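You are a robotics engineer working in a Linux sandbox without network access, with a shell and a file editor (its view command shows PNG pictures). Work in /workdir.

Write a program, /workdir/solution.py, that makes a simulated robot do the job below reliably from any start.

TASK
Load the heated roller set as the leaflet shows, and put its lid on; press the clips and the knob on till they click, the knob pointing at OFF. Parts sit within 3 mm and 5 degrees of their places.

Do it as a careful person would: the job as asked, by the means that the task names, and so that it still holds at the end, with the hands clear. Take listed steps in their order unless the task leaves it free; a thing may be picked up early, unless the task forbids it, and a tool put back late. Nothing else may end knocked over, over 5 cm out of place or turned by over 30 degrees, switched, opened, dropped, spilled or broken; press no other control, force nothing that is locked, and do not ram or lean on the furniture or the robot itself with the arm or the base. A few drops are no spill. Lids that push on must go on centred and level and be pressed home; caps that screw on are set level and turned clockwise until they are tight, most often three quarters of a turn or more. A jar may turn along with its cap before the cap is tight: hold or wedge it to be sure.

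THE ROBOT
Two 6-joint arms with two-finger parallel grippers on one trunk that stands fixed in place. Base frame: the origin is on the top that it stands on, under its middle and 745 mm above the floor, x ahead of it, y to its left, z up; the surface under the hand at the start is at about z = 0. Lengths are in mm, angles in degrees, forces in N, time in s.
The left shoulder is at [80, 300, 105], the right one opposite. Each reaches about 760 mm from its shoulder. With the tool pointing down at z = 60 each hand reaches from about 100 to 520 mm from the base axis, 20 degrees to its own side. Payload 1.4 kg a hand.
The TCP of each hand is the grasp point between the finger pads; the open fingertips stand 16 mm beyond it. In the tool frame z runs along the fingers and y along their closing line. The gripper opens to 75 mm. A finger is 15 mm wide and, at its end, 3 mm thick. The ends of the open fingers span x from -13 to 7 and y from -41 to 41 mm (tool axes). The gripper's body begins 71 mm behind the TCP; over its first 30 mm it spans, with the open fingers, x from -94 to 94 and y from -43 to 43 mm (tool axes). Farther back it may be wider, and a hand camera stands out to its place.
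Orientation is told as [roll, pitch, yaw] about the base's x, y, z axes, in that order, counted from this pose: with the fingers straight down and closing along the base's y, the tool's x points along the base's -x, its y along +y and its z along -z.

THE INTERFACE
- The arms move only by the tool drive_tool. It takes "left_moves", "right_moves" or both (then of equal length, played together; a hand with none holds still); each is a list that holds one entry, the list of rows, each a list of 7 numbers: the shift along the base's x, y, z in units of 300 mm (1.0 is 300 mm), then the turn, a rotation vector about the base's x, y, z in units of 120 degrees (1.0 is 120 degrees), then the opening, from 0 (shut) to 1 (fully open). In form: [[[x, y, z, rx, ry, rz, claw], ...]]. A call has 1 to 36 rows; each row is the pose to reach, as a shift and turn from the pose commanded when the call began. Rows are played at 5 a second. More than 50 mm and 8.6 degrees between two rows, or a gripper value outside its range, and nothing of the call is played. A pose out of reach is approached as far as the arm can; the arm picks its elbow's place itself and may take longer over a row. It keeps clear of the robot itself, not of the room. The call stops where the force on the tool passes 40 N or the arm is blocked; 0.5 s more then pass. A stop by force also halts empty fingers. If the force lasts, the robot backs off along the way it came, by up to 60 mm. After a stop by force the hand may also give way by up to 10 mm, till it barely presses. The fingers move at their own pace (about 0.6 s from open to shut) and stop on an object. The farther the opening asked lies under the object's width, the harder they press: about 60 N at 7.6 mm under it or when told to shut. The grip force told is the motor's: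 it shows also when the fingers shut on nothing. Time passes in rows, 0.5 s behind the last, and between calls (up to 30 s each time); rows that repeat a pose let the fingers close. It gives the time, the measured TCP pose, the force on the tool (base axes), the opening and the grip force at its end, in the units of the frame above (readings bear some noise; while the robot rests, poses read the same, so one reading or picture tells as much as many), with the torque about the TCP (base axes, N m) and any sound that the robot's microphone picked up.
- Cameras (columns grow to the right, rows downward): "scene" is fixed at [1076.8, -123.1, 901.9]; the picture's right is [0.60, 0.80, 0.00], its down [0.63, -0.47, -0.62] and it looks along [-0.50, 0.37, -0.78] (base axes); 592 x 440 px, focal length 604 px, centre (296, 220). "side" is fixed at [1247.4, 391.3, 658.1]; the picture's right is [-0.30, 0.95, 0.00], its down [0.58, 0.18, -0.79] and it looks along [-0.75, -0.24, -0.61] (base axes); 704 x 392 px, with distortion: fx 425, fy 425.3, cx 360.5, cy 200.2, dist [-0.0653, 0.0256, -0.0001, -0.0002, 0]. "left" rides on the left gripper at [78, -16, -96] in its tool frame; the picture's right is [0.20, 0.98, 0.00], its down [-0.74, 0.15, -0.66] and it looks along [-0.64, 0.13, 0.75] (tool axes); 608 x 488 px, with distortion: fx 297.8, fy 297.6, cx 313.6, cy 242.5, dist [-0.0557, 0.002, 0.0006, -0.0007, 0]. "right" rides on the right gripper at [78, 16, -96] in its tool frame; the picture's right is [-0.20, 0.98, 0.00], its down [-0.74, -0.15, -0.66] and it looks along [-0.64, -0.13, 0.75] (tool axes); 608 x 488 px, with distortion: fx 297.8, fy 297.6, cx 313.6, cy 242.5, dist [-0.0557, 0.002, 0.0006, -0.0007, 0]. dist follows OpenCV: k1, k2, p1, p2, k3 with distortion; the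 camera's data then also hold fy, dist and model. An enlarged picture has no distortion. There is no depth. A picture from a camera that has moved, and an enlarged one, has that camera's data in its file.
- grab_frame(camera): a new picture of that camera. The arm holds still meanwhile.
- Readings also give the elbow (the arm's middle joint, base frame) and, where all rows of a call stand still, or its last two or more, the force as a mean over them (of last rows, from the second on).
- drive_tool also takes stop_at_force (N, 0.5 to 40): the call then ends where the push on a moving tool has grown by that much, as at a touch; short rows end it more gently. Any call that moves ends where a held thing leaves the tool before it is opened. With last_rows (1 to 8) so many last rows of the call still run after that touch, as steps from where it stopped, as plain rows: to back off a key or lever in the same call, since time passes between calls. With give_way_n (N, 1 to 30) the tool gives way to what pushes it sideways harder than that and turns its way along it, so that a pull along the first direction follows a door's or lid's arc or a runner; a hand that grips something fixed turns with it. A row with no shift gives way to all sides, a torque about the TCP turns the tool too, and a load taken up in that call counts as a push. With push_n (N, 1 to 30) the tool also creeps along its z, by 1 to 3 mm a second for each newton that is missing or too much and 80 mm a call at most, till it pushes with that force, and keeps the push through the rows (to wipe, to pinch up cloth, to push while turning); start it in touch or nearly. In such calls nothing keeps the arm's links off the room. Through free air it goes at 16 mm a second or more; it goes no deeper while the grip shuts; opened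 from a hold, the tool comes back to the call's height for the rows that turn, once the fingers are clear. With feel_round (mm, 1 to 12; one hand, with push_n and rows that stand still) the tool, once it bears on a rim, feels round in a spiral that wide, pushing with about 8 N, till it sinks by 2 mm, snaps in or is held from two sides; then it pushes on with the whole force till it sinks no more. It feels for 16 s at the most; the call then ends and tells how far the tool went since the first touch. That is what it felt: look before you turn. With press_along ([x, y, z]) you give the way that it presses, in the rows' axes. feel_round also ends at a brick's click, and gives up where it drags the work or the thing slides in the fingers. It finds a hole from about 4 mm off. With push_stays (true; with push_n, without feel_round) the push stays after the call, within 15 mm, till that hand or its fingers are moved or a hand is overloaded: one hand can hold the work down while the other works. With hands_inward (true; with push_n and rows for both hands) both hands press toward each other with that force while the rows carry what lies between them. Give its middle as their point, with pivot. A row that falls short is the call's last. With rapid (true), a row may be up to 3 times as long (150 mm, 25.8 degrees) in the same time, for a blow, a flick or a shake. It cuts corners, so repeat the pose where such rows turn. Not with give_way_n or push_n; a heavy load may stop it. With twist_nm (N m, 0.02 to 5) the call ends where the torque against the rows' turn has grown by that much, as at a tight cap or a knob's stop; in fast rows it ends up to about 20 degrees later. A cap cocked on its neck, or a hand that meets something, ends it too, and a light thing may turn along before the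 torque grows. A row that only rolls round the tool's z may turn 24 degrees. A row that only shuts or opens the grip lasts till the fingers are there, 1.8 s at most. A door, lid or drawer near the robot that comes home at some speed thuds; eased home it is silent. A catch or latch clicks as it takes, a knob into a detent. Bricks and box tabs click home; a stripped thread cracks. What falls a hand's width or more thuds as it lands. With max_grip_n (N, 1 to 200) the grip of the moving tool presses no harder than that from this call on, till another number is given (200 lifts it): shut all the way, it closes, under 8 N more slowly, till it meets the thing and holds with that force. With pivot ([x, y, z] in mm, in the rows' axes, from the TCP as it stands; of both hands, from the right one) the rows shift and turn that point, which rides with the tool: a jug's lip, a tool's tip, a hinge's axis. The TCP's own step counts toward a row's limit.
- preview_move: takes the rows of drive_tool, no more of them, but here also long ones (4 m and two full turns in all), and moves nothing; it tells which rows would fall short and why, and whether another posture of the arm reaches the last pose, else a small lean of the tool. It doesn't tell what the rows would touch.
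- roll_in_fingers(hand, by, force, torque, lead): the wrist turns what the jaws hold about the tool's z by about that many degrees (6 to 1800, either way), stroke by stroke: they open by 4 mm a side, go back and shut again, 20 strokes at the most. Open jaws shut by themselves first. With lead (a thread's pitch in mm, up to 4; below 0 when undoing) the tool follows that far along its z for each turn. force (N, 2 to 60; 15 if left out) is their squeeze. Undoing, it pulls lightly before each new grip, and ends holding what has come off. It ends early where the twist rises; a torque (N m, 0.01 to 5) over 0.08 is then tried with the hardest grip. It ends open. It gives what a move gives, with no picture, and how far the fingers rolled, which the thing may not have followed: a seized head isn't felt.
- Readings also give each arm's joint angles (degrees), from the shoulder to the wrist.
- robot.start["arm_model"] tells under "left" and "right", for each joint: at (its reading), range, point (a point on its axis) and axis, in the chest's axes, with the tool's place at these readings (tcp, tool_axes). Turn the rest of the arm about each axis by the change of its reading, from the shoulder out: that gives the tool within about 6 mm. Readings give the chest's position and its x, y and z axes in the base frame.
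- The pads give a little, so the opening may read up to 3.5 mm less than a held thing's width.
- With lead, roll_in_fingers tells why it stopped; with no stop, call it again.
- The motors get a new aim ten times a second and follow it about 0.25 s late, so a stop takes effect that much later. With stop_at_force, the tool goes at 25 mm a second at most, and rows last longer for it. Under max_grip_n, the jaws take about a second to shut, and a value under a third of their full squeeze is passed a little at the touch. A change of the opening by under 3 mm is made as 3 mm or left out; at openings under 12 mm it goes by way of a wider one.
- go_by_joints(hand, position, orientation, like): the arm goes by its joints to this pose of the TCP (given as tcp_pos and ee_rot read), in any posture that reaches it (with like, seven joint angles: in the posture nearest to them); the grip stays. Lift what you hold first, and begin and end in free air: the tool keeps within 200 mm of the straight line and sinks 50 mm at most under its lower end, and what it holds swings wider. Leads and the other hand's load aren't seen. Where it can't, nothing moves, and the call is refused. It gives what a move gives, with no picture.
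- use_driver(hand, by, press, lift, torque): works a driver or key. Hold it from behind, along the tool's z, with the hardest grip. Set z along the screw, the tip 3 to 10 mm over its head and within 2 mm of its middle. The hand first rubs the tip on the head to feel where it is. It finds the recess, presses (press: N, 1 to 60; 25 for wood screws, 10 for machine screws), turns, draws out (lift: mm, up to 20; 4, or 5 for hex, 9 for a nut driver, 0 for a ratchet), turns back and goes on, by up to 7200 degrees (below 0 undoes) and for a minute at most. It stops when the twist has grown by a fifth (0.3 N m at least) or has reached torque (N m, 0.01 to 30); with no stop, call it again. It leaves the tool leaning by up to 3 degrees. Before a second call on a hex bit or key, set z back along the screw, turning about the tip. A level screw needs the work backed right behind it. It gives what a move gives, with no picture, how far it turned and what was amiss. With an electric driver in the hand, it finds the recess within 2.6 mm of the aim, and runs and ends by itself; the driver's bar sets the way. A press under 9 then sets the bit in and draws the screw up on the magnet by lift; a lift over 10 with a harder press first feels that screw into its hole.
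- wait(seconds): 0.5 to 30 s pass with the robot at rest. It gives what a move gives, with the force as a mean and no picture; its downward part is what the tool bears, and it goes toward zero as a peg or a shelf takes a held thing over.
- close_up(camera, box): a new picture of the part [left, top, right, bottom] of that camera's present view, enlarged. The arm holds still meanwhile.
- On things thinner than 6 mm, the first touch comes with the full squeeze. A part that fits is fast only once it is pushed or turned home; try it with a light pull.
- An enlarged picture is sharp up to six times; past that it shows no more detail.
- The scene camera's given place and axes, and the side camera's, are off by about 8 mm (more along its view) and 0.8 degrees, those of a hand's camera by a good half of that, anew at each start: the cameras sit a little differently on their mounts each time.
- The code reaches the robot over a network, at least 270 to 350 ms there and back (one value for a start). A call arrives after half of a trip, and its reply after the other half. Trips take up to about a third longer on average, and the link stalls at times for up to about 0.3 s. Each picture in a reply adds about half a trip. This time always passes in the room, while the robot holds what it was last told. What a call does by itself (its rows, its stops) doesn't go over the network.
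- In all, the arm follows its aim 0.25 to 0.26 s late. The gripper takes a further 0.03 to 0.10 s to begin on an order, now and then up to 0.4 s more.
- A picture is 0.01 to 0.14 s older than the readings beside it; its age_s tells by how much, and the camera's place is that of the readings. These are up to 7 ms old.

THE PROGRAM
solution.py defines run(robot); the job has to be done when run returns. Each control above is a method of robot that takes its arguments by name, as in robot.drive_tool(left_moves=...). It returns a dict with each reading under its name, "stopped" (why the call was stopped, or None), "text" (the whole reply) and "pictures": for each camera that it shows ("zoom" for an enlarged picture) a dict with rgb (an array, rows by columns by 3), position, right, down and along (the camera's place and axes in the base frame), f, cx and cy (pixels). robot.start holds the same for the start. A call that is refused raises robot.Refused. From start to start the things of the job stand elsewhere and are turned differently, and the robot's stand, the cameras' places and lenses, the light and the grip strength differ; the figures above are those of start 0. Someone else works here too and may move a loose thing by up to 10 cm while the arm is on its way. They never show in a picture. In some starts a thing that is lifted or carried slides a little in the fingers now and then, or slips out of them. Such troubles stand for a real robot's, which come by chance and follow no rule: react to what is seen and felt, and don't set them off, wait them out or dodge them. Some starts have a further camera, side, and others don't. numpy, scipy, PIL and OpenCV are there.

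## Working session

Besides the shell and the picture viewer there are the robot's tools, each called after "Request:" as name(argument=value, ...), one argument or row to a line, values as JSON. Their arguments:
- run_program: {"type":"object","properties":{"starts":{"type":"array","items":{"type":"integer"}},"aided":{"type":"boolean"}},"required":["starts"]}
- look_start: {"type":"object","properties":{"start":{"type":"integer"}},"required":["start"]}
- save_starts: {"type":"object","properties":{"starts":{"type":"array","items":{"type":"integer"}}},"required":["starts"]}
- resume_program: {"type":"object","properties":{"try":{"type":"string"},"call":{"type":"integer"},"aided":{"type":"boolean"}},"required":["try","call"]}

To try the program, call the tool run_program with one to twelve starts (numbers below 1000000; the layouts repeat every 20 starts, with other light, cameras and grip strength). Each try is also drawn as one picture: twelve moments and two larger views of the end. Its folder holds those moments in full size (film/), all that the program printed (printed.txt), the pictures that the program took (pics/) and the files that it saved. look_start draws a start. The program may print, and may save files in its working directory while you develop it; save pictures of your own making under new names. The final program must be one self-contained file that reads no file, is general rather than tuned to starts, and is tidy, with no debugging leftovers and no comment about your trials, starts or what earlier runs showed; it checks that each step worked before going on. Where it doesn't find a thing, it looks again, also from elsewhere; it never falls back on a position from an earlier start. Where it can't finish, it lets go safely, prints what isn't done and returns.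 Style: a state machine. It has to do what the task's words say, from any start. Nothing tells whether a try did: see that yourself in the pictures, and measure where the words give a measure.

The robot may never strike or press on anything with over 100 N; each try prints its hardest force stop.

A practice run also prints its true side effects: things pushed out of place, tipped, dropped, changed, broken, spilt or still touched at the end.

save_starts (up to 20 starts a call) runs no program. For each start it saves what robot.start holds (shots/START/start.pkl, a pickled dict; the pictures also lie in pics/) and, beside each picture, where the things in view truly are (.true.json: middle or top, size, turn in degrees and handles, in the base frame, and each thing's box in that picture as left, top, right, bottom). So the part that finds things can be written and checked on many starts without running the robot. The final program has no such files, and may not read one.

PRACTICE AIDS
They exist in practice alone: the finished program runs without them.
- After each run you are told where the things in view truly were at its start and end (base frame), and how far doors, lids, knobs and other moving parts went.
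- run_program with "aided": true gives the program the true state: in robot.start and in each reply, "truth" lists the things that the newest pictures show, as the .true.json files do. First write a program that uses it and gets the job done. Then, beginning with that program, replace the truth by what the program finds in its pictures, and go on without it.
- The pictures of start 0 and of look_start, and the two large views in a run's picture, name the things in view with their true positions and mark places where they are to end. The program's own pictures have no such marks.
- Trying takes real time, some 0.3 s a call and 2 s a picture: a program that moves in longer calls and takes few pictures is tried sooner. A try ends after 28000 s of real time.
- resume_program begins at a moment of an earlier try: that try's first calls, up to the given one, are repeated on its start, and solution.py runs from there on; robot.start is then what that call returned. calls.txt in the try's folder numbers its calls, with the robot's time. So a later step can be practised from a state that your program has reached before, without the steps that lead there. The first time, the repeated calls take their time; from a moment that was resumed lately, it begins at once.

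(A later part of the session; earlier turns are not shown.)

```bash
cd /workdir && cat src/p3*.py src/p4*.py
```

```text
PURPLE, PINK, TEAL, BRIGHT, DARK, TINT, ANY = range(7)
HUES = (268, 338, 176)


def tint(rgb):
    """How much green is missing: what the clear lid does to whatever is seen through it."""
    return 3 * (rgb[..., 0] + rgb[..., 2] - 2 * rgb[..., 1]) / (rgb.sum(-1) + 30)


class View:
    """An undistorted picture of the hand camera, with the arm's state when it was taken."""

    def __init__(self, picture, q, load, width):
        self.rgb = picture["rgb"].astype(np.float32)
        self.focal = picture["f"]
        self.centre = np.array([picture["cx"], picture["cy"]]) - 0.5
        self.size = np.array(self.rgb.shape[1::-1])
        self.q, self.load, self.width = q, load, width
        self.place = self.axes = self.tool = self.free = None

    def pixels(self, points):
        local = (points - self.place) @ self.axes
        return local[..., :2] / np.maximum(local[..., 2:], 1) * self.focal + self.centre

    def rays(self, pixels):
        flat = (pixels - self.centre) / self.focal
        return np.concatenate([flat, np.ones_like(flat[..., :1])], -1) @ self.axes.T

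    @staticmethod
    def sample(image, pixels):
        grid = pixels.astype(np.float32).reshape(len(pixels), -1, 2)
        values = cv2.remap(image, grid[..., 0], grid[..., 1], cv2.INTER_LINEAR)
        return values.reshape(pixels.shape[:-1] + image.shape[2:])

    def shows(self, points):
        """Which points lie in the picture and clear of the gripper."""
        return self.sample(self.free, self.pixels(points)[:, None])[:, 0] > 0.99

    def mask(self, outlines):
        """Marks the picture as free but for its margin and some convex bodies."""
        self.free = np.zeros(self.rgb.shape[:2], np.float32)
        self.free[5:-5, 5:-5] = 1
        for corners in outlines:
            hull = cv2.convexHull(np.int32(self.pixels(corners)))
            cv2.fillConvexPoly(self.free, hull, 0)
            cv2.polylines(self.free, [hull], True, 0, int(3 + self.focal / 60))

    @cached_property
    def colours(self):
        """How much each pixel looks purple, pink and teal, from 0 to 1."""
        rgb = cv2.GaussianBlur(self.rgb, (0, 0), 1.2)
        coarse = rgb[::6, ::6].reshape(-1, 3)
        grey = (coarse.min(1) > 0.72 * coarse.max(1)) & (abs(coarse.mean(1) - 150) < 95)
        cast = np.median(coarse[grey] / coarse[grey].mean(1)[:, None], 0) if grey.any() else 1
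        hue, chroma, value = cv2.split(cv2.cvtColor(np.float32(rgb / cast), cv2.COLOR_RGB2HSV))
        vivid = np.clip((chroma * value / (value + 12) - 0.14) / 0.14, 0, 1)
        return np.dstack([vivid * np.clip((32 - abs(wrap(hue - middle))) / 12, 0, 1)
                          for middle in HUES])

    @cached_property
    def traits(self):
        """One picture for each kind of edge, higher on the edge's inner side."""
        light = 2 * np.log(cv2.GaussianBlur(self.rgb.max(2), (0, 0), 0.8) + 10)
        return [*cv2.split(self.colours), light, -light - 3 * self.colours.max(2),
                2.5 * tint(cv2.GaussianBlur(self.rgb, (0, 0), 1.2))]

    def normals(self, edges):
        """The edges' outward normals in the picture."""
        at = self.pixels(edges[:, :3])
        along, outward = (self.pixels(edges[:, :3] + 0.1 * edges[:, k:k + 3]) - at for k in (3, 6))
        normal = along[:, ::-1] * [-1, 1] / (norm(along)[:, None] + 1e-12)
        return normal * np.where((normal * outward).sum(1) < 0, -1, 1)[:, None]

    def votes(self, edges, shifts, gap):
        """How well the edges show when moved by each shift, judged a gap to either side."""
        edges = edges[edges[:, 9] != ANY]
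        at = self.pixels(edges[:, :3] + shifts[:, None])
        depth = max((edges[:, :3].mean(0) - self.place) @ self.axes[:, 2], 40)
        across = self.normals(edges) * max(1.5, gap * self.focal / depth)
        drop = np.zeros(at.shape[:2])
        for kind in np.unique(edges[:, 9]).astype(int):
            these = edges[:, 9] == kind
            drop[:, these] = (self.sample(self.traits[kind], at[:, these] - across[these])
                              - self.sample(self.traits[kind], at[:, these] + across[these]))
        return (np.clip(drop, -0.5, 1) * self.sample(self.free, at)).mean(1)

    def measure(self, edges, reach):
        """Looks for each edge across its predicted place.

        Gives the edges' normals in the picture, where each was found, and whether it was.
        """
        at, normal = self.pixels(edges[:, :3]), self.normals(edges)
        along = normal[:, ::-1] * [-1, 1]
        reach = np.broadcast_to(reach, len(edges))
        far = int(np.ceil(reach.max()))
        steps = np.arange(-far - 3, far + 4)
        line = at[:, None] + steps[:, None] * normal[:, None]
        profile = sum(self.sample(self.rgb, line + k * along[:, None]) for k in (-1, 0, 1)) / 3
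        red, green, blue = np.moveaxis(profile, -1, 0)
        total = red + green + blue + 30
        light = 0.7 * np.log(total)
        traits = np.stack([3 * (blue - green) / total, 2 * (red - green) / total,
                           2.4 * (green - red) / total, light, -light, tint(profile)], -1)
        drops = traits[:, 2:-4] - traits[:, 4:-2]
        drops = np.dstack([drops, norm(drops[..., :4])])
        each = np.arange(len(edges))
        drops = drops[each, :, edges[:, 9].astype(int)]
        share = abs(steps[3:-3]) / (reach[:, None] + 0.5)
        best = (drops * (1 - 0.5 * share ** 2) * (share < 1)).argmax(1)
        window = profile[each[:, None], best[:, None] + np.arange(7)]
        inner, outer = window[:, :2].mean(1), window[:, 5:].mean(1)
        contrast = (inner - outer)[:, None]
        mix = ((window - outer[:, None]) * contrast).sum(-1) / ((contrast ** 2).sum(-1) + 1e-6)
        offset = best - far + np.clip(np.clip(mix[:, 1:6], -0.2, 1.2).sum(1) - 2.5, -1.5, 1.5)
        return normal, at + offset[:, None] * normal, drops[each, best] > 0.06

    def misses(self, points, normals, found):
        """How far points lie from their found edges in pixels, and that distance's gradient."""
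        local = (points - self.place) @ self.axes
        slope = np.c_[normals, -(normals * local[:, :2]).sum(1) / local[:, 2]]
        gradient = (slope * self.focal / local[:, 2:]) @ self.axes.T
        return ((self.pixels(points) - found) * normals).sum(1), gradient


def edge_rows(points, along, outward, kind):
    """Edge samples, one a row: point, direction, outward normal, kind of contrast."""
    return np.c_[points, points * 0 + along, points * 0 + outward, np.full(len(points), kind)]


def circle(middle, radius, count, kind):
    outward = turn(2, np.arange(count) * 360 / count)[..., 0]
    return edge_rows(middle + radius * outward, np.cross(Z, outward), outward, kind)


def segment(start, end, outward, count, kind):
    start, end = np.array(start, float), np.array(end, float)
    points = np.linspace(start, end, 2 * count + 1)[1::2]
    return edge_rows(points, (end - start) / norm(end - start), outward, kind)


def rim(middle, radius, count, kind, eye, facing):
    """The part of a cylinder's top (facing 1) or bottom (-1) rim that outlines it."""
    edges = circle(middle, radius, count, kind)
    side_seen = ((eye - edges[:, :3]) * edges[:, 6:9]).sum(1) > 0
    edges[:, 8] = facing
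    return edges[side_seen != ((eye[2] - middle[2]) * facing > 0)]


def dome(middle, core, rounding, count, kind, eye):
    """The upper outline of a level disc whose edge is rounded."""
    sight = (middle - eye) / norm(middle - eye)
    side = np.cross(Z, sight) / norm(np.cross(Z, sight))
    angles = np.radians(np.linspace(-10, 190, count))[:, None]
    outward = np.cos(angles) * side + np.sin(angles) * np.cross(sight, side)
    points = middle + core * outward * [1, 1, 0] / norm(outward[:, :2])[:, None]
    return edge_rows(points + rounding * outward, np.cross(sight, outward), outward, kind)


def prism(profile, half, spacing, kind, eye):
    """Where an anticlockwise profile in x and z, drawn out along y, turns away from the eye."""
    corners = np.insert(np.array(profile, float), 1, 0, axis=1)
    sides = np.roll(corners, -1, axis=0) - corners
    normals = np.cross(Y, sides) / norm(sides)[:, None]
    seen = ((eye - corners) * normals).sum(1) > 0
    edges = []
    for i, (corner, side, normal) in enumerate(zip(corners, sides, normals)):
        if seen[i] != seen[i - 1]:
            edges.append(segment(corner - half * Y, corner + half * Y, normal + normals[i - 1],
                                 int(2 * half / spacing), kind))
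        for end in (-1, 1):
            if norm(side) > spacing and seen[i] != (eye[1] * end > half):
                start = corner + end * half * Y
                edges.append(segment(start, start + side, normal + end * Y,
                                     int(norm(side) / spacing), kind))
    return np.vstack(edges)


def flanks(foot, radius, height, count, kind, eye):
    """The two outlines of an upright cylinder, as seen from the eye."""
    sight = (eye - foot)[:2]
    half = np.degrees(np.arccos(min(1, radius / (norm(sight) + 1e-9))))
    sides = turn(2, bearing(sight) + np.array([half, -half]))[..., 0]
    return np.vstack([segment(foot + radius * side, foot + radius * side + height * Z,
                              side, count, kind) for side in sides])


def box(x, y, z):
    """A solid from its spans: middle, half sizes, and whether it is round."""
    spans = np.array([x, y, z], float)
    return np.r_[spans.mean(1), np.ptp(spans, axis=1) / 2, 0]


def cylinder(x, y, radius, z):
    return np.array([x, y, np.mean(z), radius, radius, np.ptp(z) / 2, 1])


def distances(points, solids):
    """Signed distance from points to the nearest of some solids."""
    offset = abs(points[..., None, :] - solids[:, :3])
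    is_round = solids[:, 6] > 0
    offset[..., is_round, 0] = norm(offset[..., is_round, :2])
    offset[..., is_round, 1] = -1e3
    offset -= solids[:, 3:6]
    return (norm(np.maximum(offset, 0)) + np.minimum(offset.max(-1), 0)).min(-1)


def shaded(points, eye, solids, grow):
    """Which points have one of the solids, grown by some mm, between them and the eye."""
    half = np.maximum(solids[:, 3:6] + grow, 0.05)
    start, way = points[:, None] - solids[:, :3], (eye - points)[:, None] + 1e-9
    faces = np.stack([(-half - start) / way, (half - start) / way])
    a, b = (way[..., :2] ** 2).sum(-1), (start * way)[..., :2].sum(-1)
    root = np.sqrt(np.maximum(b * b - a * ((start[..., :2] ** 2).sum(-1) - half[:, 0] ** 2), 0))
    is_round = solids[:, 6] > 0
    enter = np.maximum(faces.min(0).max(-1), np.where(is_round, (-b - root) / a, 0))
    leave = np.minimum(faces.max(0).min(-1), np.where(is_round, (root - b) / a, 1))
    return (np.minimum(leave, 1) > np.maximum(enter, 0)).any(1)


MAT = 9.0


class Pose:
    """A place and axes, or a batch of them."""

    def __init__(self, place=0 * Z, axes=np.eye(3)):
        self.place, self.axes = np.array(place, float), np.array(axes, float)

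    def local(self, points):
        return (points - self.place) @ self.axes

    def world(self, points):
        return self.place + (self.axes @ np.asarray(points, float)[..., None])[..., 0]

    def __matmul__(self, other):
        return Pose(self.world(other.place), self.axes @ other.axes)

    def __add__(self, shift):
        return Pose(self.place + shift, self.axes)

    def __getitem__(self, index):
        return Pose(self.place[index], self.axes[index])

    def inverse(self):
        return Pose(-self.place @ self.axes, self.axes.T)

    def move_to(self, pose):
        self.place, self.axes = pose.place.copy(), pose.axes.copy()


class Thing(Pose):
    """A rigid thing: its pose, its solids and the edges by which it is seen."""

    def __init__(self, solids):
        super().__init__()
        self.solids = np.array(solids)
        self.carrier = self.hold = None

    def edges(self, eye):
        """The edges seen from an eye, all in the thing's own axes."""
        raise NotImplementedError

    def attach(self, carrier):
        """From now on the thing moves with the carrier, or with nothing."""
        self.carrier, self.hold = carrier, carrier and carrier.inverse() @ self

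    def world_edges(self, view):
        edges = self.edges(self.local(view.place))
        edges[:, :9] = (edges[:, :9].reshape(-1, 3, 3) @ self.axes.T).reshape(-1, 9)
        edges[:, :3] += self.place
        return edges

    def seen_edges(self, view, things):
        edges = self.world_edges(view)
        return edges[self.in_sight(edges[:, :3], view, things)]

    def in_sight(self, points, view, things):
        seen = view.shows(points) if len(points) else np.zeros(0, bool)
        for other in things:
            if other is not self and seen.any():
                seen[seen] = ~shaded(other.local(points[seen]), other.local(view.place),
                                     other.solids, 0.8)
        return seen

    def distances(self, points):
        return distances(self.local(points), self.solids)

    @cached_property
    def bounds(self):
        """The lowest and the highest corner of a box round the solids."""
        middles, halves = self.solids[:, :3], self.solids[:, 3:6]
        return np.array([(middles - halves).min(0), (middles + halves).max(0)])

    @cached_property
    def skin(self):
        """Points spread over the solids' surfaces."""
        points = []
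        for solid in self.solids:
            counts = np.clip(solid[3:6] // 6 + 2, 3, 9).astype(int)
            grid = np.array(list(product(*(np.linspace(-1, 1, count) for count in counts))))
            grid = grid[abs(grid).max(1) == 1]
            if solid[6]:
                grid[:, :2] /= np.maximum(norm(grid[:, :2]), 1)[:, None]
            points.append(solid[:3] + grid * solid[3:6])
        return np.vstack(points)


class Heater(Thing):
    """Its origin is on the table under its middle; x runs from the rail to the far posts."""

    DECK, POST_TOP = 51.2, 96.0
    POSTS = np.array([[[-40 + 52 * i, 52 * (size - 1), 51.2] for i in range(4)]
                      for size in range(3)])
    POST_RADII, RING_RADII = (8, 6.5, 5), (19.9, 17, 13.9)
    SLOTS = np.array([[-118, y, 51.2] for y in (-72, -38, -4, 30)])
    SPINDLE, LID_SEAT = np.array([-118, 72, 52.5]), np.array([38, 0, 51.2])

    def __init__(self):
        super().__init__(
            [box((-155, 155), (-95, 95), (MAT, 51)), cylinder(*self.SPINDLE[:2], 3, (51, 64)),
             box((-120.5, -115.5), (-89, 47), (51, 69))]
            + [box((-126, -110), (y - 3.5, y + 3.5), (51, 72)) for y in range(-89, 48, 34)]
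            + [box((x - 1, x + 1), (-86, 86), (51, 57.5)) for x in (-73, 149)]
            + [box((-74, 150), (y - 1, y + 1), (51, 57.5)) for y in (-85.3, 85.3)]
            + [cylinder(x, y, self.POST_RADII[size], (51, self.POST_TOP - 1))
               for size in range(3) for x, y, _ in self.POSTS[size]])

    def edges(self, eye):
        edges = [rim(self.SPINDLE, 8, 16, DARK, eye, 1),
                 rim(self.SPINDLE - 1.3 * Z, 8, 16, DARK, eye, -1)]
        for size, row in enumerate(self.POSTS):
            radius = self.POST_RADII[size]
            for post in row:
                edges += [circle(post, self.RING_RADII[size], 24, size),
                          flanks(post + 8 * Z, radius, 33, 4, ANY, eye)]
        edges = np.vstack(edges)
        near = norm(eye - edges[:, :3]) < min(450, 5 * (eye[2] - self.DECK))
        return edges[near & ~shaded(edges[:, :3], eye, self.solids, -0.5)]


class Part(Thing):
    """A loose thing that goes on the heater; its origin is the middle of its foot.

    SYMMETRY: the turn that leaves it alike. TWIST: how far it may turn in the fingers.
    GRASP, LEANS, SPINS: where the TCP takes it, and from which ways.
    HOVER, ENTRY: the heights over its seat at which it is clear, and meets what guides it.
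    DEPTHS: the heights over its seat between which it may be let go.
    RELEASE: how far the fingers then open. LEVER: the mm that a degree of turn counts for.
    """

    colour, weight = DARK, 0.0
    SYMMETRY, TWIST, LEVER, CLICKS = 360, 0.8, 0.35, False
    RANGE, CELL, TURN_STEP = 420, 4, 30
    RESTING = np.array([5, 5, 1, 0.4, 0.4, 10])

    @property
    def middle(self):
        return self.world(self.bounds.mean(0))

    def grasps(self):
        """Tool poses in the part's axes, by lean and spin, with those two angles."""
        leans, spins = np.meshgrid(self.LEANS, self.SPINS, indexing="ij")
        return Pose(turn(2, spins) @ self.GRASP, hand_axes(spins, leans)), leans, spins

    def stands_out(self, edges, view, things):
        """Which edges are in sight and not seen against a part of the same colour."""
        seen = self.in_sight(edges[:, :3], view, things)
        beyond = edges[:, :3] + 2 * (edges[:, :3] - view.place)
        for other in things:
            if other is not self and isinstance(other, Part) and other.colour == self.colour:
                seen &= ~shaded(other.local(edges[:, :3]), other.local(beyond), other.solids, 1.5)
        return seen

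    def fit(self, view, things, spread=None, frame=np.eye(3), reach=5.0):
        """Moves the part to where its edges show, if they do.

        The spread tells how far it may be off along and about the frame's axes.
        Gives the share of the edges in sight that fit, and how well it is in sight.
        """
        before, middle = self + 0, self.middle
        basis = np.kron(np.eye(2), frame) * (self.RESTING if spread is None else spread)
        scale = view.focal / max(norm(middle - view.place), 40)
        state, fitting, in_sight = np.zeros(6), 0, 0
        for limit in np.maximum(reach * scale * np.array([1, 0.5, 0.25, 0]), 2.5):
            edges = self.world_edges(view)
            seen = self.stands_out(edges, view, things)
            fitting, in_sight = 0, seen.sum() / np.clip(len(edges), 30, 60)
            if seen.sum() < 12:
                break
            normals, found, strong = view.measure(edges[seen], limit)
            if strong.sum() < 8:
                break
            own_points = self.local(edges[seen][strong, :3])
            for _ in range(3):
                points = self.world(own_points)
                miss, gradient = view.misses(points, normals[strong], found[strong])
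                rows = twist_rows(points - middle, gradient) @ basis
                weighted = rows.T * edge_weights(miss, gradient, limit)
                state = np.linalg.solve(np.eye(6) + weighted @ rows,
                                        weighted @ (rows @ state - miss))
                shift, swing = np.split(basis @ state, 2)
                self.place = middle + shift + spin(swing) @ (before.place - middle)
                self.axes = spin(swing) @ before.axes
            fitting = (abs(miss) < 0.7 + 0.4 * norm(gradient)).sum() / seen.sum()
        if fitting < 0.55 or state @ state > 25:
            self.move_to(before)
            return min(fitting, 0.5), in_sight
        return fitting, in_sight

    def hunt(self, view, middle, half, cell, step):
        """Sets the part on its best-showing pose in a square of places; gives its score."""
        span = np.arange(-half, half + 0.01, cell)
        shifts = np.array(list(product(span, span, [0])))
        best = (-1, None)
        for heading in np.arange(0, self.SYMMETRY, step):
            self.move_to(Pose(middle, turn(2, heading)))
            scores = view.votes(self.world_edges(view), shifts, 0.8 * cell)
            if scores.max() > best[0]:
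                best = (scores.max(), self + shifts[scores.argmax()])
        self.move_to(best[1])
        return best[0]

    def refine(self, view, middle):
        """Hunts more finely, close to a place."""
        cell = 0.375 * self.CELL
        return self.hunt(view, middle, 3 * cell, cell, min(self.TURN_STEP, 30) / 2.5)


class Roller(Part):
    SYMMETRY, HEIGHT = 10, 62.0
    GRASP, LEANS, SPINS = np.array([0, 0, 52]), range(20, 73, 4), range(0, 360, 10)
    HOVER, ENTRY, DEPTHS, RELEASE = 54, 45, (4, 30), 10

    def __init__(self, size):
        self.colour, self.radius = size, 16.5 - 3 * size
        self.width = 2 * self.radius
        self.name = ("large", "medium", "small")[size] + " roller"
        super().__init__([cylinder(0, 0, self.radius, (0, self.HEIGHT))])

    def edges(self, eye):
        top = self.HEIGHT * Z
        edges = [rim(top, self.radius, 24, self.colour, eye, 1),
                 rim(0 * Z, self.radius, 24, self.colour, eye, -1),
                 flanks(9 * Z, self.radius - 1.2, 42, 9, self.colour, eye)]
        if eye[2] - self.HEIGHT > 0.35 * norm(eye[:2]):
            edges.append(circle(top, 3.1, 8, BRIGHT))
        return np.vstack(edges)


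class Clip(Part):
    """Its jaws face each other along x; the slot between them runs along y."""

    name, width = "clip", 24.0
    SYMMETRY, CLICKS = 180, True
    GRASP, LEANS, SPINS = np.array([-4, 0, 33]), range(16, 61, 4), (0, 180)
    HOVER, ENTRY, DEPTHS, RELEASE = 30, 21, (6, 12), 3
    PRESS = Pose([-3, 0, 40], hand_axes(0, 13))
    JAW = [(3.2, 17.5), (3.2, 4), (5, 0), (10.4, 0), (10.4, 9), (8.5, 17), (8.25, 36), (6, 36),
           (2, 22.4)]
    PROFILE = np.vstack([JAW, np.flip(JAW, 0) * [-1, 1]])
    SECTION = cv2.fillPoly(np.zeros((400, 400), np.uint8), [np.int32(4 * PROFILE + [200, 128])], 1)

    def __init__(self):
        super().__init__([box((-10, 10), (-12, 12), (0, 14)),
                          box((-8.4, 8.4), (-12, 12), (14, 36))])

    def edges(self, eye):
        """The edges beside which the eye sees past the clip."""
        edges = prism(self.PROFILE, 12, 2.2, DARK, eye)
        across = np.cross(edges[:, :3] - eye, edges[:, 3:6])
        across *= (np.sign((across * edges[:, 6:9]).sum(1)) / (norm(across) + 1e-9))[:, None]
        sights = edges[:, :3] + 1.5 * across - eye
        shares = 1 + np.arange(-40, 41, 1.5) / norm(sights)[:, None]
        x, y, z = np.moveaxis(eye + shares[..., None] * sights[:, None], -1, 0)
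        inside = self.SECTION[tuple(np.int32(np.clip([4 * z + 128, 4 * x + 200], 0, 399)))]
        return edges[~(inside * (abs(y) < 12)).any(1)]


class Knob(Part):
    """Its pointer lies along x."""

    name, width = "knob", 26.5
    HEIGHT, RADIUS, TWIST, CLICKS, TURN_STEP = 17.1, 13.6, 4, True, 360
    GRASP, LEANS, SPINS = np.array([-2, 0, 20]), (12, 16), range(0, 360, 10)
    HOVER, ENTRY, DEPTHS, RELEASE = 21, 11.5, (1, 1), 8
    PRESS = Pose([-2, 0, 20], hand_axes(0, 13))

    def __init__(self):
        super().__init__([cylinder(0, 0, self.RADIUS, (0, self.HEIGHT))])

    def edges(self, eye):
        top = self.HEIGHT * Z
        return np.vstack(
            [rim(top, self.RADIUS - 0.6, 28, DARK, eye, 1),
             rim(0 * Z, self.RADIUS - 0.35, 28, DARK, eye, -1),
             flanks(Z, self.RADIUS, self.HEIGHT - 2, 4, DARK, eye),
             segment(top + [1.3, -1, 0], top + [1.3, 1, 0], -X, 2, BRIGHT)]
            + [segment(top + [2, 1.3 * side, 0], top + [12, 1.3 * side, 0], side * Y, 8, BRIGHT)
               for side in (-1, 1)])


class Lid(Part):
    """A clear box, long along x, with a handle of a stem and a head on its top."""

    name, width, colour, weight = "lid", 28.0, TINT, 1.5
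    SYMMETRY, TWIST, LEVER, CELL, TURN_STEP = 180, 1.5, 1.6, 8, 6
    GRASP, LEANS, SPINS = np.array([0, 0, 94]), range(36, 61, 4), range(0, 360, 5)
    HOVER, ENTRY, DEPTHS, RELEASE = 76, 7.5, (-2, -2), 16
    TOP, HEAD, RANGE, RESTING = 72.0, 96.0, 560, np.array([6, 6, 2, 0.4, 0.4, 4])

    def __init__(self):
        super().__init__([box((-107, 107), (-81, 81), (0, self.TOP)),
                          cylinder(0, 0, 11, (self.TOP, 90)), cylinder(0, 0, 14, (90, self.HEAD))])

    def edges(self, eye):
        profile = [(107, 0), (107, self.TOP), (-107, self.TOP), (-107, 0)]
        edges = np.vstack([flanks((self.TOP + 3) * Z, 11, 12, 6, TINT, eye),
                           dome((self.HEAD - 2.5) * Z, 11.5, 2.5, 20, TINT, eye)])
        if eye[2] - self.TOP > 0.2 * norm(eye[:2]):
            return np.vstack([edges, prism(profile, 81, 9, TINT, eye)])
        return edges[~shaded(edges[:, :3], eye, self.solids[:1], 0.5)]
```

```bash
cd /workdir && cat src/p5*.py src/p6*.py
```

```text
class Calibration:
    """A Kalman filter for how the true hand, its camera and the heater lie to the readings.

    Each joint is off by a constant, bends under its load and has play. The camera sits
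    askew on its mount, the stand sags, and a small rest of error drifts as the arm travels.
    """

    OFFSET, FLEX, PLAY, MOUNT, DRIFT = (slice(k, k + 6) for k in range(0, 30, 6))
    STAND, HEATER = slice(30, 33), slice(33, 36)
    PLAY_TORQUE = np.repeat([0.5, 0.2], 3)
    DRIFT_SIZE = np.repeat([0.45, 0.07], 3)

    def __init__(self, kin, start, heater):
        self.kin, self.heater = kin, heater
        model, picture = start["arm_model"]["left"], start["pictures"]["left"]
        tool_axes = np.array(model["tool_axes"])
        self.mount_place = tool_axes @ (picture["position"] - np.array(start["left_tcp_pos"]))
        self.mount_axes = tool_axes @ self.camera_axes(picture)
        self.x = np.r_[np.zeros(6), 0.025, 0.04, 0.025, 0.23, 0.33, 0.15,
                       0.17, 0.03, 0, 0.1, 0.2, 0.14, np.zeros(12), 0.1, -0.7, -3, 0, 0, 0]
        self.cov = np.diag(np.r_[0.1, 0.6, 0.8, 2.8, 2.8, 2.8, 0.03, 0.02, 0.02, 0.05, 0.08, 0.05,
                                 np.full(6, 0.05), 3, 3, 3, 0.4, 0.4, 0.4, self.DRIFT_SIZE,
                                 0.3, 0.4, 7, 50, 50, 5] ** 2)
        along_view = np.r_[9 * self.mount_axes[:, 2], 0, 0, 0]
        self.cov[self.MOUNT, self.MOUNT] += np.outer(along_view, along_view)
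        self.last_q = None

    @staticmethod
    def camera_axes(picture):
        return np.array([picture["right"], picture["down"], picture["along"]], float).T

    def reported_tool(self, picture):
        """The tool pose that the robot read when it took a picture."""
        axes = self.camera_axes(picture) @ self.mount_axes.T
        return np.array(picture["position"]) - axes @ self.mount_place, axes

    def joint_error(self, load):
        return (self.x[self.OFFSET] + self.x[self.FLEX] * load
                + self.x[self.PLAY] * np.tanh(load / self.PLAY_TORQUE))

    def stand(self):
        """The turn and shift from the arm's own frame to the world."""
        lean_x, lean_y, height = self.x[self.STAND]
        axes = spin([lean_x, lean_y, 0])
        return axes, self.kin.base - axes @ self.kin.base + height * Z

    def tool(self, q, load=None):
        """The true tool pose at joint readings; without a load the arm is taken as at ease."""
        load = self.kin.weight(q) if load is None else load
        place, axes = self.kin.pose(q + self.joint_error(load))
        lean, shift = self.stand()
        drift = self.x[self.DRIFT]
        return Pose(place @ lean.T + shift + drift[:3], spin(drift[3:]) @ lean @ axes)

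    def solve(self, pose):
        """The joint readings for true tool poses, and by how much each is out of reach."""
        lean, shift = self.stand()
        drift = self.x[self.DRIFT]
        true, short = self.kin.solve((pose.place - shift - drift[:3]) @ lean,
                                     (spin(drift[3:]) @ lean).T @ pose.axes, margin=7)
        q = true - self.joint_error(self.kin.weight(true))
        kept = np.clip(q, *(self.kin.limits + [2, -2]).T)
        return kept, short + abs(q - kept).max(-1)

    def camera(self, tool):
        mount = self.x[self.MOUNT]
        return tool @ Pose(self.mount_place + mount[:3], spin(mount[3:]) @ self.mount_axes)

    def place_view(self, view):
        view.tool = self.tool(view.q, view.load)
        camera = self.camera(view.tool)
        view.place, view.axes = camera.place, camera.axes
        x, y, heading = self.x[self.HEATER]
        self.heater.place, self.heater.axes = np.array([x, y, 0]), turn(2, heading)

    def travel(self, q):
        """Lets the drift fade and renew itself with the way gone since the last picture."""
        if self.last_q is not None:
            keep = np.ones(len(self.x))
            keep[self.DRIFT] = np.exp(-0.1 - norm(q - self.last_q) / 15)
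            self.x, self.cov = self.x * keep, self.cov * np.outer(keep, keep)
            self.cov[self.DRIFT, self.DRIFT] += np.diag((1 - keep[self.DRIFT] ** 2)
                                                        * self.DRIFT_SIZE ** 2)
        self.doubt_heater(0.1)
        self.last_q = q

    def doubt_heater(self, mm):
        self.cov[self.HEATER, self.HEATER] += np.diag([1, 1, 0.1]) * mm ** 2

    def motion(self, view):
        """How the state moves the camera against the heater: its shift, then its turn."""
        def about(axis, point):
            return np.r_[np.radians(np.cross(axis, view.place - point)), axis]

        joints = self.kin.jacobian(view.q + self.joint_error(view.load), view.place)
        rest = [*np.eye(6)[:3], *(about(axis, view.tool.place) for axis in (X, Y, Z)),
                about(X, self.kin.base), about(Y, self.kin.base), np.eye(6)[2],
                *-np.eye(6)[:2], -about(Z, self.heater.place)]
        return np.hstack([joints, joints * view.load, joints * np.tanh(view.load / self.PLAY_TORQUE),
                          np.kron(np.eye(2), view.tool.axes), np.transpose(rest)])

    def update(self, view, things, start=None, widest=12):
        """Fits the state to the heater's edges; tells whether they fit."""
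        before, doubt = self.x.copy(), np.linalg.inv(self.cov)
        self.x = before.copy() if start is None else start.copy()
        self.place_view(view)
        cov, fitting = self.cov, 0
        for limit in (widest, 6, 3, 2):
            edges = self.heater.seen_edges(view, things)
            edges = edges[(edges[:, 9] != ANY) | (limit < 4)]
            if len(edges) < 20:
                break
            normals, found, strong = view.measure(edges, limit)
            if strong.sum() < 15:
                break
            own_points = self.heater.local(edges[strong, :3])
            for _ in range(3):
                points = self.heater.world(own_points)
                miss, gradient = view.misses(points, normals[strong], found[strong])
                rows = -twist_rows(points - view.place, gradient) @ self.motion(view)
                weighted = rows.T * edge_weights(miss, gradient, limit)
                cov = np.linalg.inv(doubt + weighted @ rows)
                self.x = before + cov @ weighted @ (rows @ (self.x - before) - miss)
                self.place_view(view)
            fitting = (abs(miss) < 1 + 0.2 * norm(gradient)).sum() / len(edges) * (limit == 2)
        change = self.x - before
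        view.report = (len(edges), round(fitting, 2), round(change @ doubt @ change, 1))
        if fitting < 0.5 or change @ doubt @ change > 40:
            self.x = before
            self.place_view(view)
            return False
        self.cov = cov
        return True


def twist_rows(levers, gradient):
    """How edge distances change as their points shift, and turn about the levers' origin."""
    return np.c_[gradient, np.radians(np.cross(levers, gradient))]


def edge_weights(miss, gradient, reach):
    """Robust weights of edge distances; many samples of one edge count as fewer."""
    noise = np.hypot(max(0.4, reach / 5), 0.15 * norm(gradient))
    return 1 / (noise ** 2 + miss ** 2) / max(1, len(miss) / 80)


def find_heater(view):
    """The heater's rough pose (x, y, heading) from its coloured rings, and how well it fits."""
    cell, half = 4.0, 90
    span = np.arange(-half, half + 1) * cell
    middle = view.place + 200 * view.axes[:, 2] * [1, 1, 0]
    grid = np.dstack([*np.meshgrid(middle[0] + span, middle[1] + span, indexing="ij"),
                      np.full((len(span),) * 2, Heater.DECK)])
    seen = view.sample(view.colours * view.free[..., None], view.pixels(grid))
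    rings = cv2.blur(seen, (7, 7)) - cv2.blur(seen, (15, 15))
    margin, best = 45, (0, None)
    rings = np.pad(rings, [(margin, margin), (margin, margin), (0, 0)])
    middle_post = Heater.POSTS.mean((0, 1))
    for scale in (0.88, 1, 1.14):
        for heading in range(-180, 180, 5):
            offsets = (Heater.POSTS - middle_post) @ turn(2, heading).T * scale / cell
            score = sum(rings[i:i + len(span), j:j + len(span), size] for size in range(3)
                        for i, j, _ in margin + np.round(offsets[size]).astype(int)) / 12
            if score.max() > best[0]:
                spot = grid.reshape(-1, 3)[score.argmax()] - turn(2, heading) @ middle_post
                best = (score.max(), np.r_[spot[:2], heading])
    return best


def align_rings(calibration, view, things):
    """A state near the present one at which the rings' colours fall on the rings."""
    heater, marks, sizes, signs = calibration.heater, [], [], []
    for size, row in enumerate(Heater.POSTS):
        for post in row:
            for step, sign in ((-4, 1), (4, -0.7)):
                marks.append(circle(post, Heater.RING_RADII[size] + step, 10, size)[:, :3])
                sizes += [size] * 10
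                signs += [sign] * 10
    marks = np.vstack(marks)
    seen = ~shaded(marks, heater.local(view.place), heater.solids, -0.5)
    marks = heater.world(marks)
    seen &= heater.in_sight(marks, view, things)
    if seen.sum() < 30:
        return None
    levers, sizes, signs = marks[seen] - view.place, np.array(sizes)[seen], np.array(signs)[seen]
    motion = calibration.motion(view)
    spread = motion @ calibration.cov @ motion.T
    root = np.linalg.cholesky(spread)
    colours = cv2.GaussianBlur(view.colours * view.free[..., None], (0, 0), 2)
    random, mean, cov = np.random.default_rng(0), np.zeros(6), np.eye(6)
    for count in (900, 500, 300, 200, 200, 200, 200, 200):
        draws = random.multivariate_normal(mean, cov, count)
        twists = (draws @ root.T)[:, None]
        moved = view.place + levers - twists[..., :3] - np.cross(np.radians(twists[..., 3:]), levers)
        values = view.sample(colours, view.pixels(moved))[:, np.arange(len(sizes)), sizes]
        kept = draws[np.argsort(0.5 * (draws ** 2).sum(1) - values @ signs)[:20]]
        mean, cov = kept.mean(0), 1.3 * np.cov(kept.T) + 0.001 * np.eye(6)
    return calibration.x + calibration.cov @ motion.T @ np.linalg.solve(spread, root @ mean)


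class Hand(Pose):
    """The gripper's shape in tool axes, and its true pose."""

    # Sections through a finger: z, least x, greatest x, thickness.
    FINGER = np.array([[16, -5, 5, 3], [11, -9, 6, 4], [6, -13, 6.5, 5.2], [-4, -22, 8, 7.7],
                       [-15, -31, 9.5, 10.5], [-28, -41, 11, 14], [-42, -52, 13, 17.5],
                       [-62, -90, 16, 23]])
    TIP = 16.0
    LENS, CAMERA = np.array([-0.64, 0.13, 0.75]), np.array([86, -17.5, -105])

    def finger(self, opening, side):
        return np.array([[[x, side * (opening / 2 + y), z] for y in (0, thickness)
                          for x in np.linspace(least, most, 4)]
                         for z, least, most, thickness in self.FINGER])

    def outlines(self, opening):
        """Convex bodies that hide the scene from the hand's camera."""
        fingers = [self.finger(opening, side) for side in (-1, 1)]
        body = np.array(list(product((-90, 18), (-62, 62), (-60, -90))))
        pieces = [finger[span] for finger in fingers for span in (slice(0, 4), slice(3, 8))]
        return [self.world(piece.reshape(-1, 3)) for piece in pieces + [body]]

    def spheres(self, opening):
        """Middles, radii, and how much a millimetre of room counts at each."""
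        fingers = np.concatenate([self.finger(opening, side) for side in (-1, 1)], 1)
        body = product(np.linspace(-90, 12, 5), np.linspace(-40, 40, 5), (-70, -100))
        cube = np.array(list(product((-11, 0, 11), repeat=3))) @ turn(1, -40).T
        stalk = np.linspace([-5, 0, -125], self.CAMERA, 7)
        groups = [(fingers[:5].reshape(-1, 3), 0, 4), (fingers[5:].reshape(-1, 3), 0, 1),
                  (list(body), 4, 1), (self.CAMERA + cube, 4, 1), (stalk, 7, 1),
                  ([[-44, 0, -125]], 32, 1), ([[-44, 0, -166]], 44, 1)]
        return np.array([[*middle, radius, worth] for middles, radius, worth in groups
                         for middle in middles])


class Pilot:
    """Moves the hand among the things in true poses, and looks at them."""

    ROOM_WANTED = 15.0
    JOINT_SETS = np.array(list(product((0, 1), repeat=6)))

    def __init__(self, robot):
        self.robot, self.arm, self.hand, self.heater = robot, Arm(robot), Hand(), Heater()
        self.kin = self.arm.kin
        self.calibration = Calibration(self.kin, robot.start, self.heater)
        self.bench = Thing([box((-500, 1500), (-900, 900), (-100, MAT)),
                            cylinder(*self.kin.base[:2], 62, (0, 150)), cylinder(0, 0, 55, (0, 900))])
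        self.leaflet = Thing([box((-185, 260), (-400, -120), (0, 110)),
                              box((-185, 260), (-400, -160), (110, 350))])
        self.leaflet.attach(self.heater)
        self.things = []
        self.sync()

    @property
    def held(self):
        return [thing for thing in self.things if thing.carrier is self.hand]

    def sync(self):
        """Brings the hand and all that is carried up to date."""
        self.hand.move_to(self.calibration.tool(self.arm.q, self.arm.load()))
        for thing in self.things + [self.leaflet]:
            if thing.carrier:
                thing.move_to(thing.carrier @ thing.hold)

    def picture(self, point=None, half=0):
        """The whole view of the hand's camera, or so many mm round a point, enlarged."""
        lens = self.robot.start["pictures"]["left"]
        size = np.array(lens["rgb"].shape[1::-1])
        middle = span = size / 2
        if half:
            x, y, depth = self.calibration.camera(self.hand).local(point)
            span = span * np.clip(lens["f"] * half / depth / span[1], 0.2, 1)
            middle = np.array([lens["cx"], lens["cy"]]) + lens["f"] * np.array([x, y]) / depth
            middle = np.clip(middle, span, size - span)
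        frame = np.r_[middle - span, middle + span].astype(int).tolist()
        picture = self.robot.close_up(camera="left", box=frame)["pictures"]["zoom"]
        self.arm.q = self.arm.sharpen(self.arm.q, *self.calibration.reported_tool(picture), 0.05)
        view = View(picture, self.arm.q, self.arm.load(), self.arm.width)
        self.calibration.travel(view.q)
        self.place_view(view)
        return view

    def place_view(self, view):
        self.calibration.place_view(view)
        self.sync()
        view.mask(self.hand.outlines(view.width))

    def look(self):
        """Takes a picture and, where it shows the heater, corrects the calibration by it."""
        view, calibration = self.picture(), self.calibration
        view.heater_due = len(self.heater.seen_edges(view, self.things)) > 70
        view.heater_seen = calibration.update(view, self.things, widest=8)
        if view.heater_due and not view.heater_seen:
            cov = calibration.cov.copy()
            calibration.doubt_heater(4)
            start = align_rings(calibration, view, self.things)
            view.heater_seen = calibration.update(view, self.things, start)
            if not view.heater_seen:
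                calibration.cov = cov
        self.place_view(view)
        return view

    def shape(self, q, opening, loaded):
        """The spheres of the hand, the forearm and, if loaded, what is held, at joint angles."""
        spheres = self.hand.spheres(opening)
        for thing in self.held if loaded else []:
            skin = thing.hold.world(thing.skin)
            spheres = np.vstack([spheres, np.c_[skin, np.tile([0, 1.5], (len(skin), 1))]])
        tool = self.calibration.tool(q)
        middles = tool.place[:, None] + spheres[:, :3] @ np.swapaxes(tool.axes, 1, 2)
        joints = self.kin.chain(q)[0]
        forearm = np.linspace(joints[:, 3], joints[:, 2], 4, axis=1)
        return (np.concatenate([middles, forearm], 1), np.r_[spheres[:, 3], 44, 36, 36, 45],
                np.r_[spheres[:, 4], 1, 1, 1, 1])

    def room(self, q, opening=None, loaded=True):
        """How far the hand keeps from everything at each row of joint angles, 30 at the most."""
        middles, radii, worth = self.shape(q, self.arm.width if opening is None else opening, loaded)
        shoulder, elbow = np.moveaxis(self.kin.chain(q)[0][:, None, 1:3], 2, 0)
        along = ((middles - shoulder) * (elbow - shoulder)).sum(-1) / self.kin.links[0] ** 2
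        gaps = norm(middles - shoulder - np.clip(along, 0, 1)[..., None] * (elbow - shoulder)) - 35
        gaps[:, -4:] = 80
        for thing in [self.bench, self.leaflet] + self.things:
            if thing.carrier is not self.hand:
                local = thing.local(middles)
                outside = np.maximum(thing.bounds[0] - local, local - thing.bounds[1]).max(-1)
                near = outside < radii + 30 / worth
                gaps[near] = np.minimum(gaps[near], distances(local[near], thing.solids))
        return np.minimum(((gaps - radii) * worth).min(1), 30)

    def ease(self, q):
        """How comfortable postures are: nothing for a straight wrist and a bent elbow."""
        return -(0.05 * abs(q[..., 4] - 90) + 0.03 * abs(q[..., 5])
                 + 0.5 * np.maximum(0, 48 - q[..., 2]))

    def rate(self, poses, rise, opening, loaded=False):
        """Scores poses that the hand comes down to from a rise above; below 0 is no good."""
        (low, short), (high, high_short) = (self.calibration.solve(poses + up * Z)
                                            for up in (0, rise))
        fine = (np.maximum(short, high_short) < 0.1) & (np.minimum(low, high)[..., 2] > 34)
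        scores = np.full(fine.shape, -100.0)
        if fine.any():
            room = np.minimum(*(self.room(q[fine], opening, loaded) for q in (low, high)))
            comfort = np.minimum(self.ease(low[fine]), self.ease(high[fine]))
            scores[fine] = np.where(room > 4, np.minimum(room, 22) + 30 + comfort, room - 5)
        return scores

    def drive(self, rows, push=0 * Z, learn=False):
        stopped = self.arm.follow(rows, push, learn)
        self.sync()
        if stopped:
            raise Interrupted(f"the arm was stopped: {stopped}")

    def raised(self, q, level):
        """A path straight up from q, till the hand and what it holds are above a level."""
        middles, radii, _ = self.shape(q[None], self.arm.width, True)
        rise = max(0, level - (middles[0, :, 2] - radii).min())
        return self.calibration.solve(self.calibration.tool(q) + np.linspace(0, rise, 8)[:, None] * Z)[0]

    def rise(self, level, speed=14):
        self.drive(self.arm.paced(self.raised(self.arm.q, level), speed))

    def is_clear(self, path):
        """Whether a path has the room wanted, or gains it quickly from its ends."""
        room = self.room(path)
        gone = np.r_[0, np.cumsum(norm(np.diff(self.kin.pose(path)[0], axis=0)))]
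        wanted = np.minimum(np.minimum(room[0] + 0.4 * gone, room[-1] + 0.4 * (gone[-1] - gone)),
                            self.ROOM_WANTED)
        return (room > wanted - 1).all()

    def travel(self, goal):
        """Goes to joint angles: up as far as needed, across, and down."""
        if not self.arm.aim_known:
            self.rise(135)
            self.arm.anchor(self.arm.q)
        home = self.calibration.solve(Pose(self.kin.base + [310, -70, 250], hand_axes(-13, 35)))[0]
        for by_home, level in product((0, 1), (0, 65, 95, 135, 175)):
            up, down = self.raised(self.arm.q, level), self.raised(goal, level)[::-1]
            stops = [up[-1]] + [home] * by_home + [down[0]]
            across = np.vstack([np.linspace(a, b, int(abs(b - a).max() / 3) + 3)
                                for a, b in zip(stops, stops[1:])])
            upright = all(self.room(leg).min() > min(self.room(leg[[end]])[0], 5) - 2
                          for leg, end in ((up, 0), (down, -1)))
            if upright and self.is_clear(across):
                rows = [self.arm.paced(leg, speed, ease=True)
                        for leg, speed in ((up, 25), (across, 40), (down, 22))
                        if abs(leg[-1] - leg[0]).max() > 0.3]
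                return self.drive(np.vstack(rows + [goal]), learn=not self.arm.payload)
        raise Interrupted("there is no clear way")

    def go(self, pose):
        self.travel(self.calibration.solve(pose)[0])

    def slide(self, pose, speed=12, push=0 * Z):
        """Goes straight to a pose."""
        now, shares = self.calibration.tool(self.arm.q), np.linspace(0, 1, 8)[:, None]
        swings = Rotation.from_rotvec(shares * spin_of(pose.axes @ now.axes.T), degrees=True)
        line = Pose(now.place + shares * (pose.place - now.place), swings.as_matrix() @ now.axes)
        self.drive(self.arm.paced(self.calibration.solve(line)[0], speed, ease=True), push)

    def settle(self, pose, point=0 * Z, within=0.6, tries=5, lever=0.35):
        """Brings a point on the tool to its place for a pose, by as few joints as will do."""
        care = np.array([1, 1, 0.35, 0.35, 0.35, lever])

        def miss(now):
            return care * np.r_[pose.world(point) - now.world(point), spin_of(pose.axes @ now.axes.T)]

        for _ in range(tries):
            if norm(miss(self.hand)[[0, 1, 2, 5]]) < within:
                return
            now = self.calibration.tool(self.arm.q)
            true = self.arm.q + self.calibration.joint_error(self.kin.weight(self.arm.q))
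            moves = (care[:, None] * self.kin.jacobian(true, now.world(point))) * self.JOINT_SETS[:, None]
            back = np.swapaxes(moves, 1, 2)
            steps = np.linalg.solve(back @ moves + 0.1 * np.eye(6), back @ miss(now)[:, None])
            scatter = norm(norm(back) * self.arm.SCATTER)
            costs = (norm(miss(now) - (moves @ steps)[..., 0]) ** 2 + 0.3 * scatter ** 2
                     + 0.1 * norm(steps[..., 0]) ** 2)
            self.drive([self.arm.q + steps[costs[1:].argmin() + 1, :, 0]], learn=tries > 1)

    def drag(self, shift):
        """Draws what the fingers hold over the bench, pulling as hard as it takes."""
        start, way, force = self.hand + 0, shift / norm(shift), 7.0
        for _ in range(16):
            gone = (self.hand.place - start.place) @ way
            step = min(10, norm(shift) - gone)
            if step < 2.5 or force > 30:
                break
            self.slide(start + (gone + step) * way, speed=4, push=force * way)
            force += 0.3 * (gone + step - (self.hand.place - start.place) @ way)
        self.drive([self.arm.q])

    def grip(self, opening, force=200):
        self.arm.grip(opening, force)
        self.sync()

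    def look_at(self, target, heading, lean, distance=230):
        """Looks at a point, as nearly from a heading, lean and distance as reach and room allow."""
        changes = np.array(list(product(range(-60, 61, 15), range(-24, 41, 8), (-40, 0, 40, 90))))
        axes = hand_axes(heading + changes[:, 0], lean + changes[:, 1])
        sight = turn(1, 20) @ self.hand.LENS
        spots = self.calibration.mount_place + (distance + changes[:, 2:]) * sight
        q, short = self.calibration.solve(Pose(target - (axes @ spots[..., None])[..., 0], axes))
        order = [i for i in np.argsort(norm(changes / [20, 8, 45])) if short[i] < 0.1]
        for first in range(0, len(order), 30):
            batch = q[order[first:first + 30]]
            roomy = batch[self.room(batch) > 22]
            if len(roomy):
                self.travel(roomy[0])
                break
        return self.look()
```

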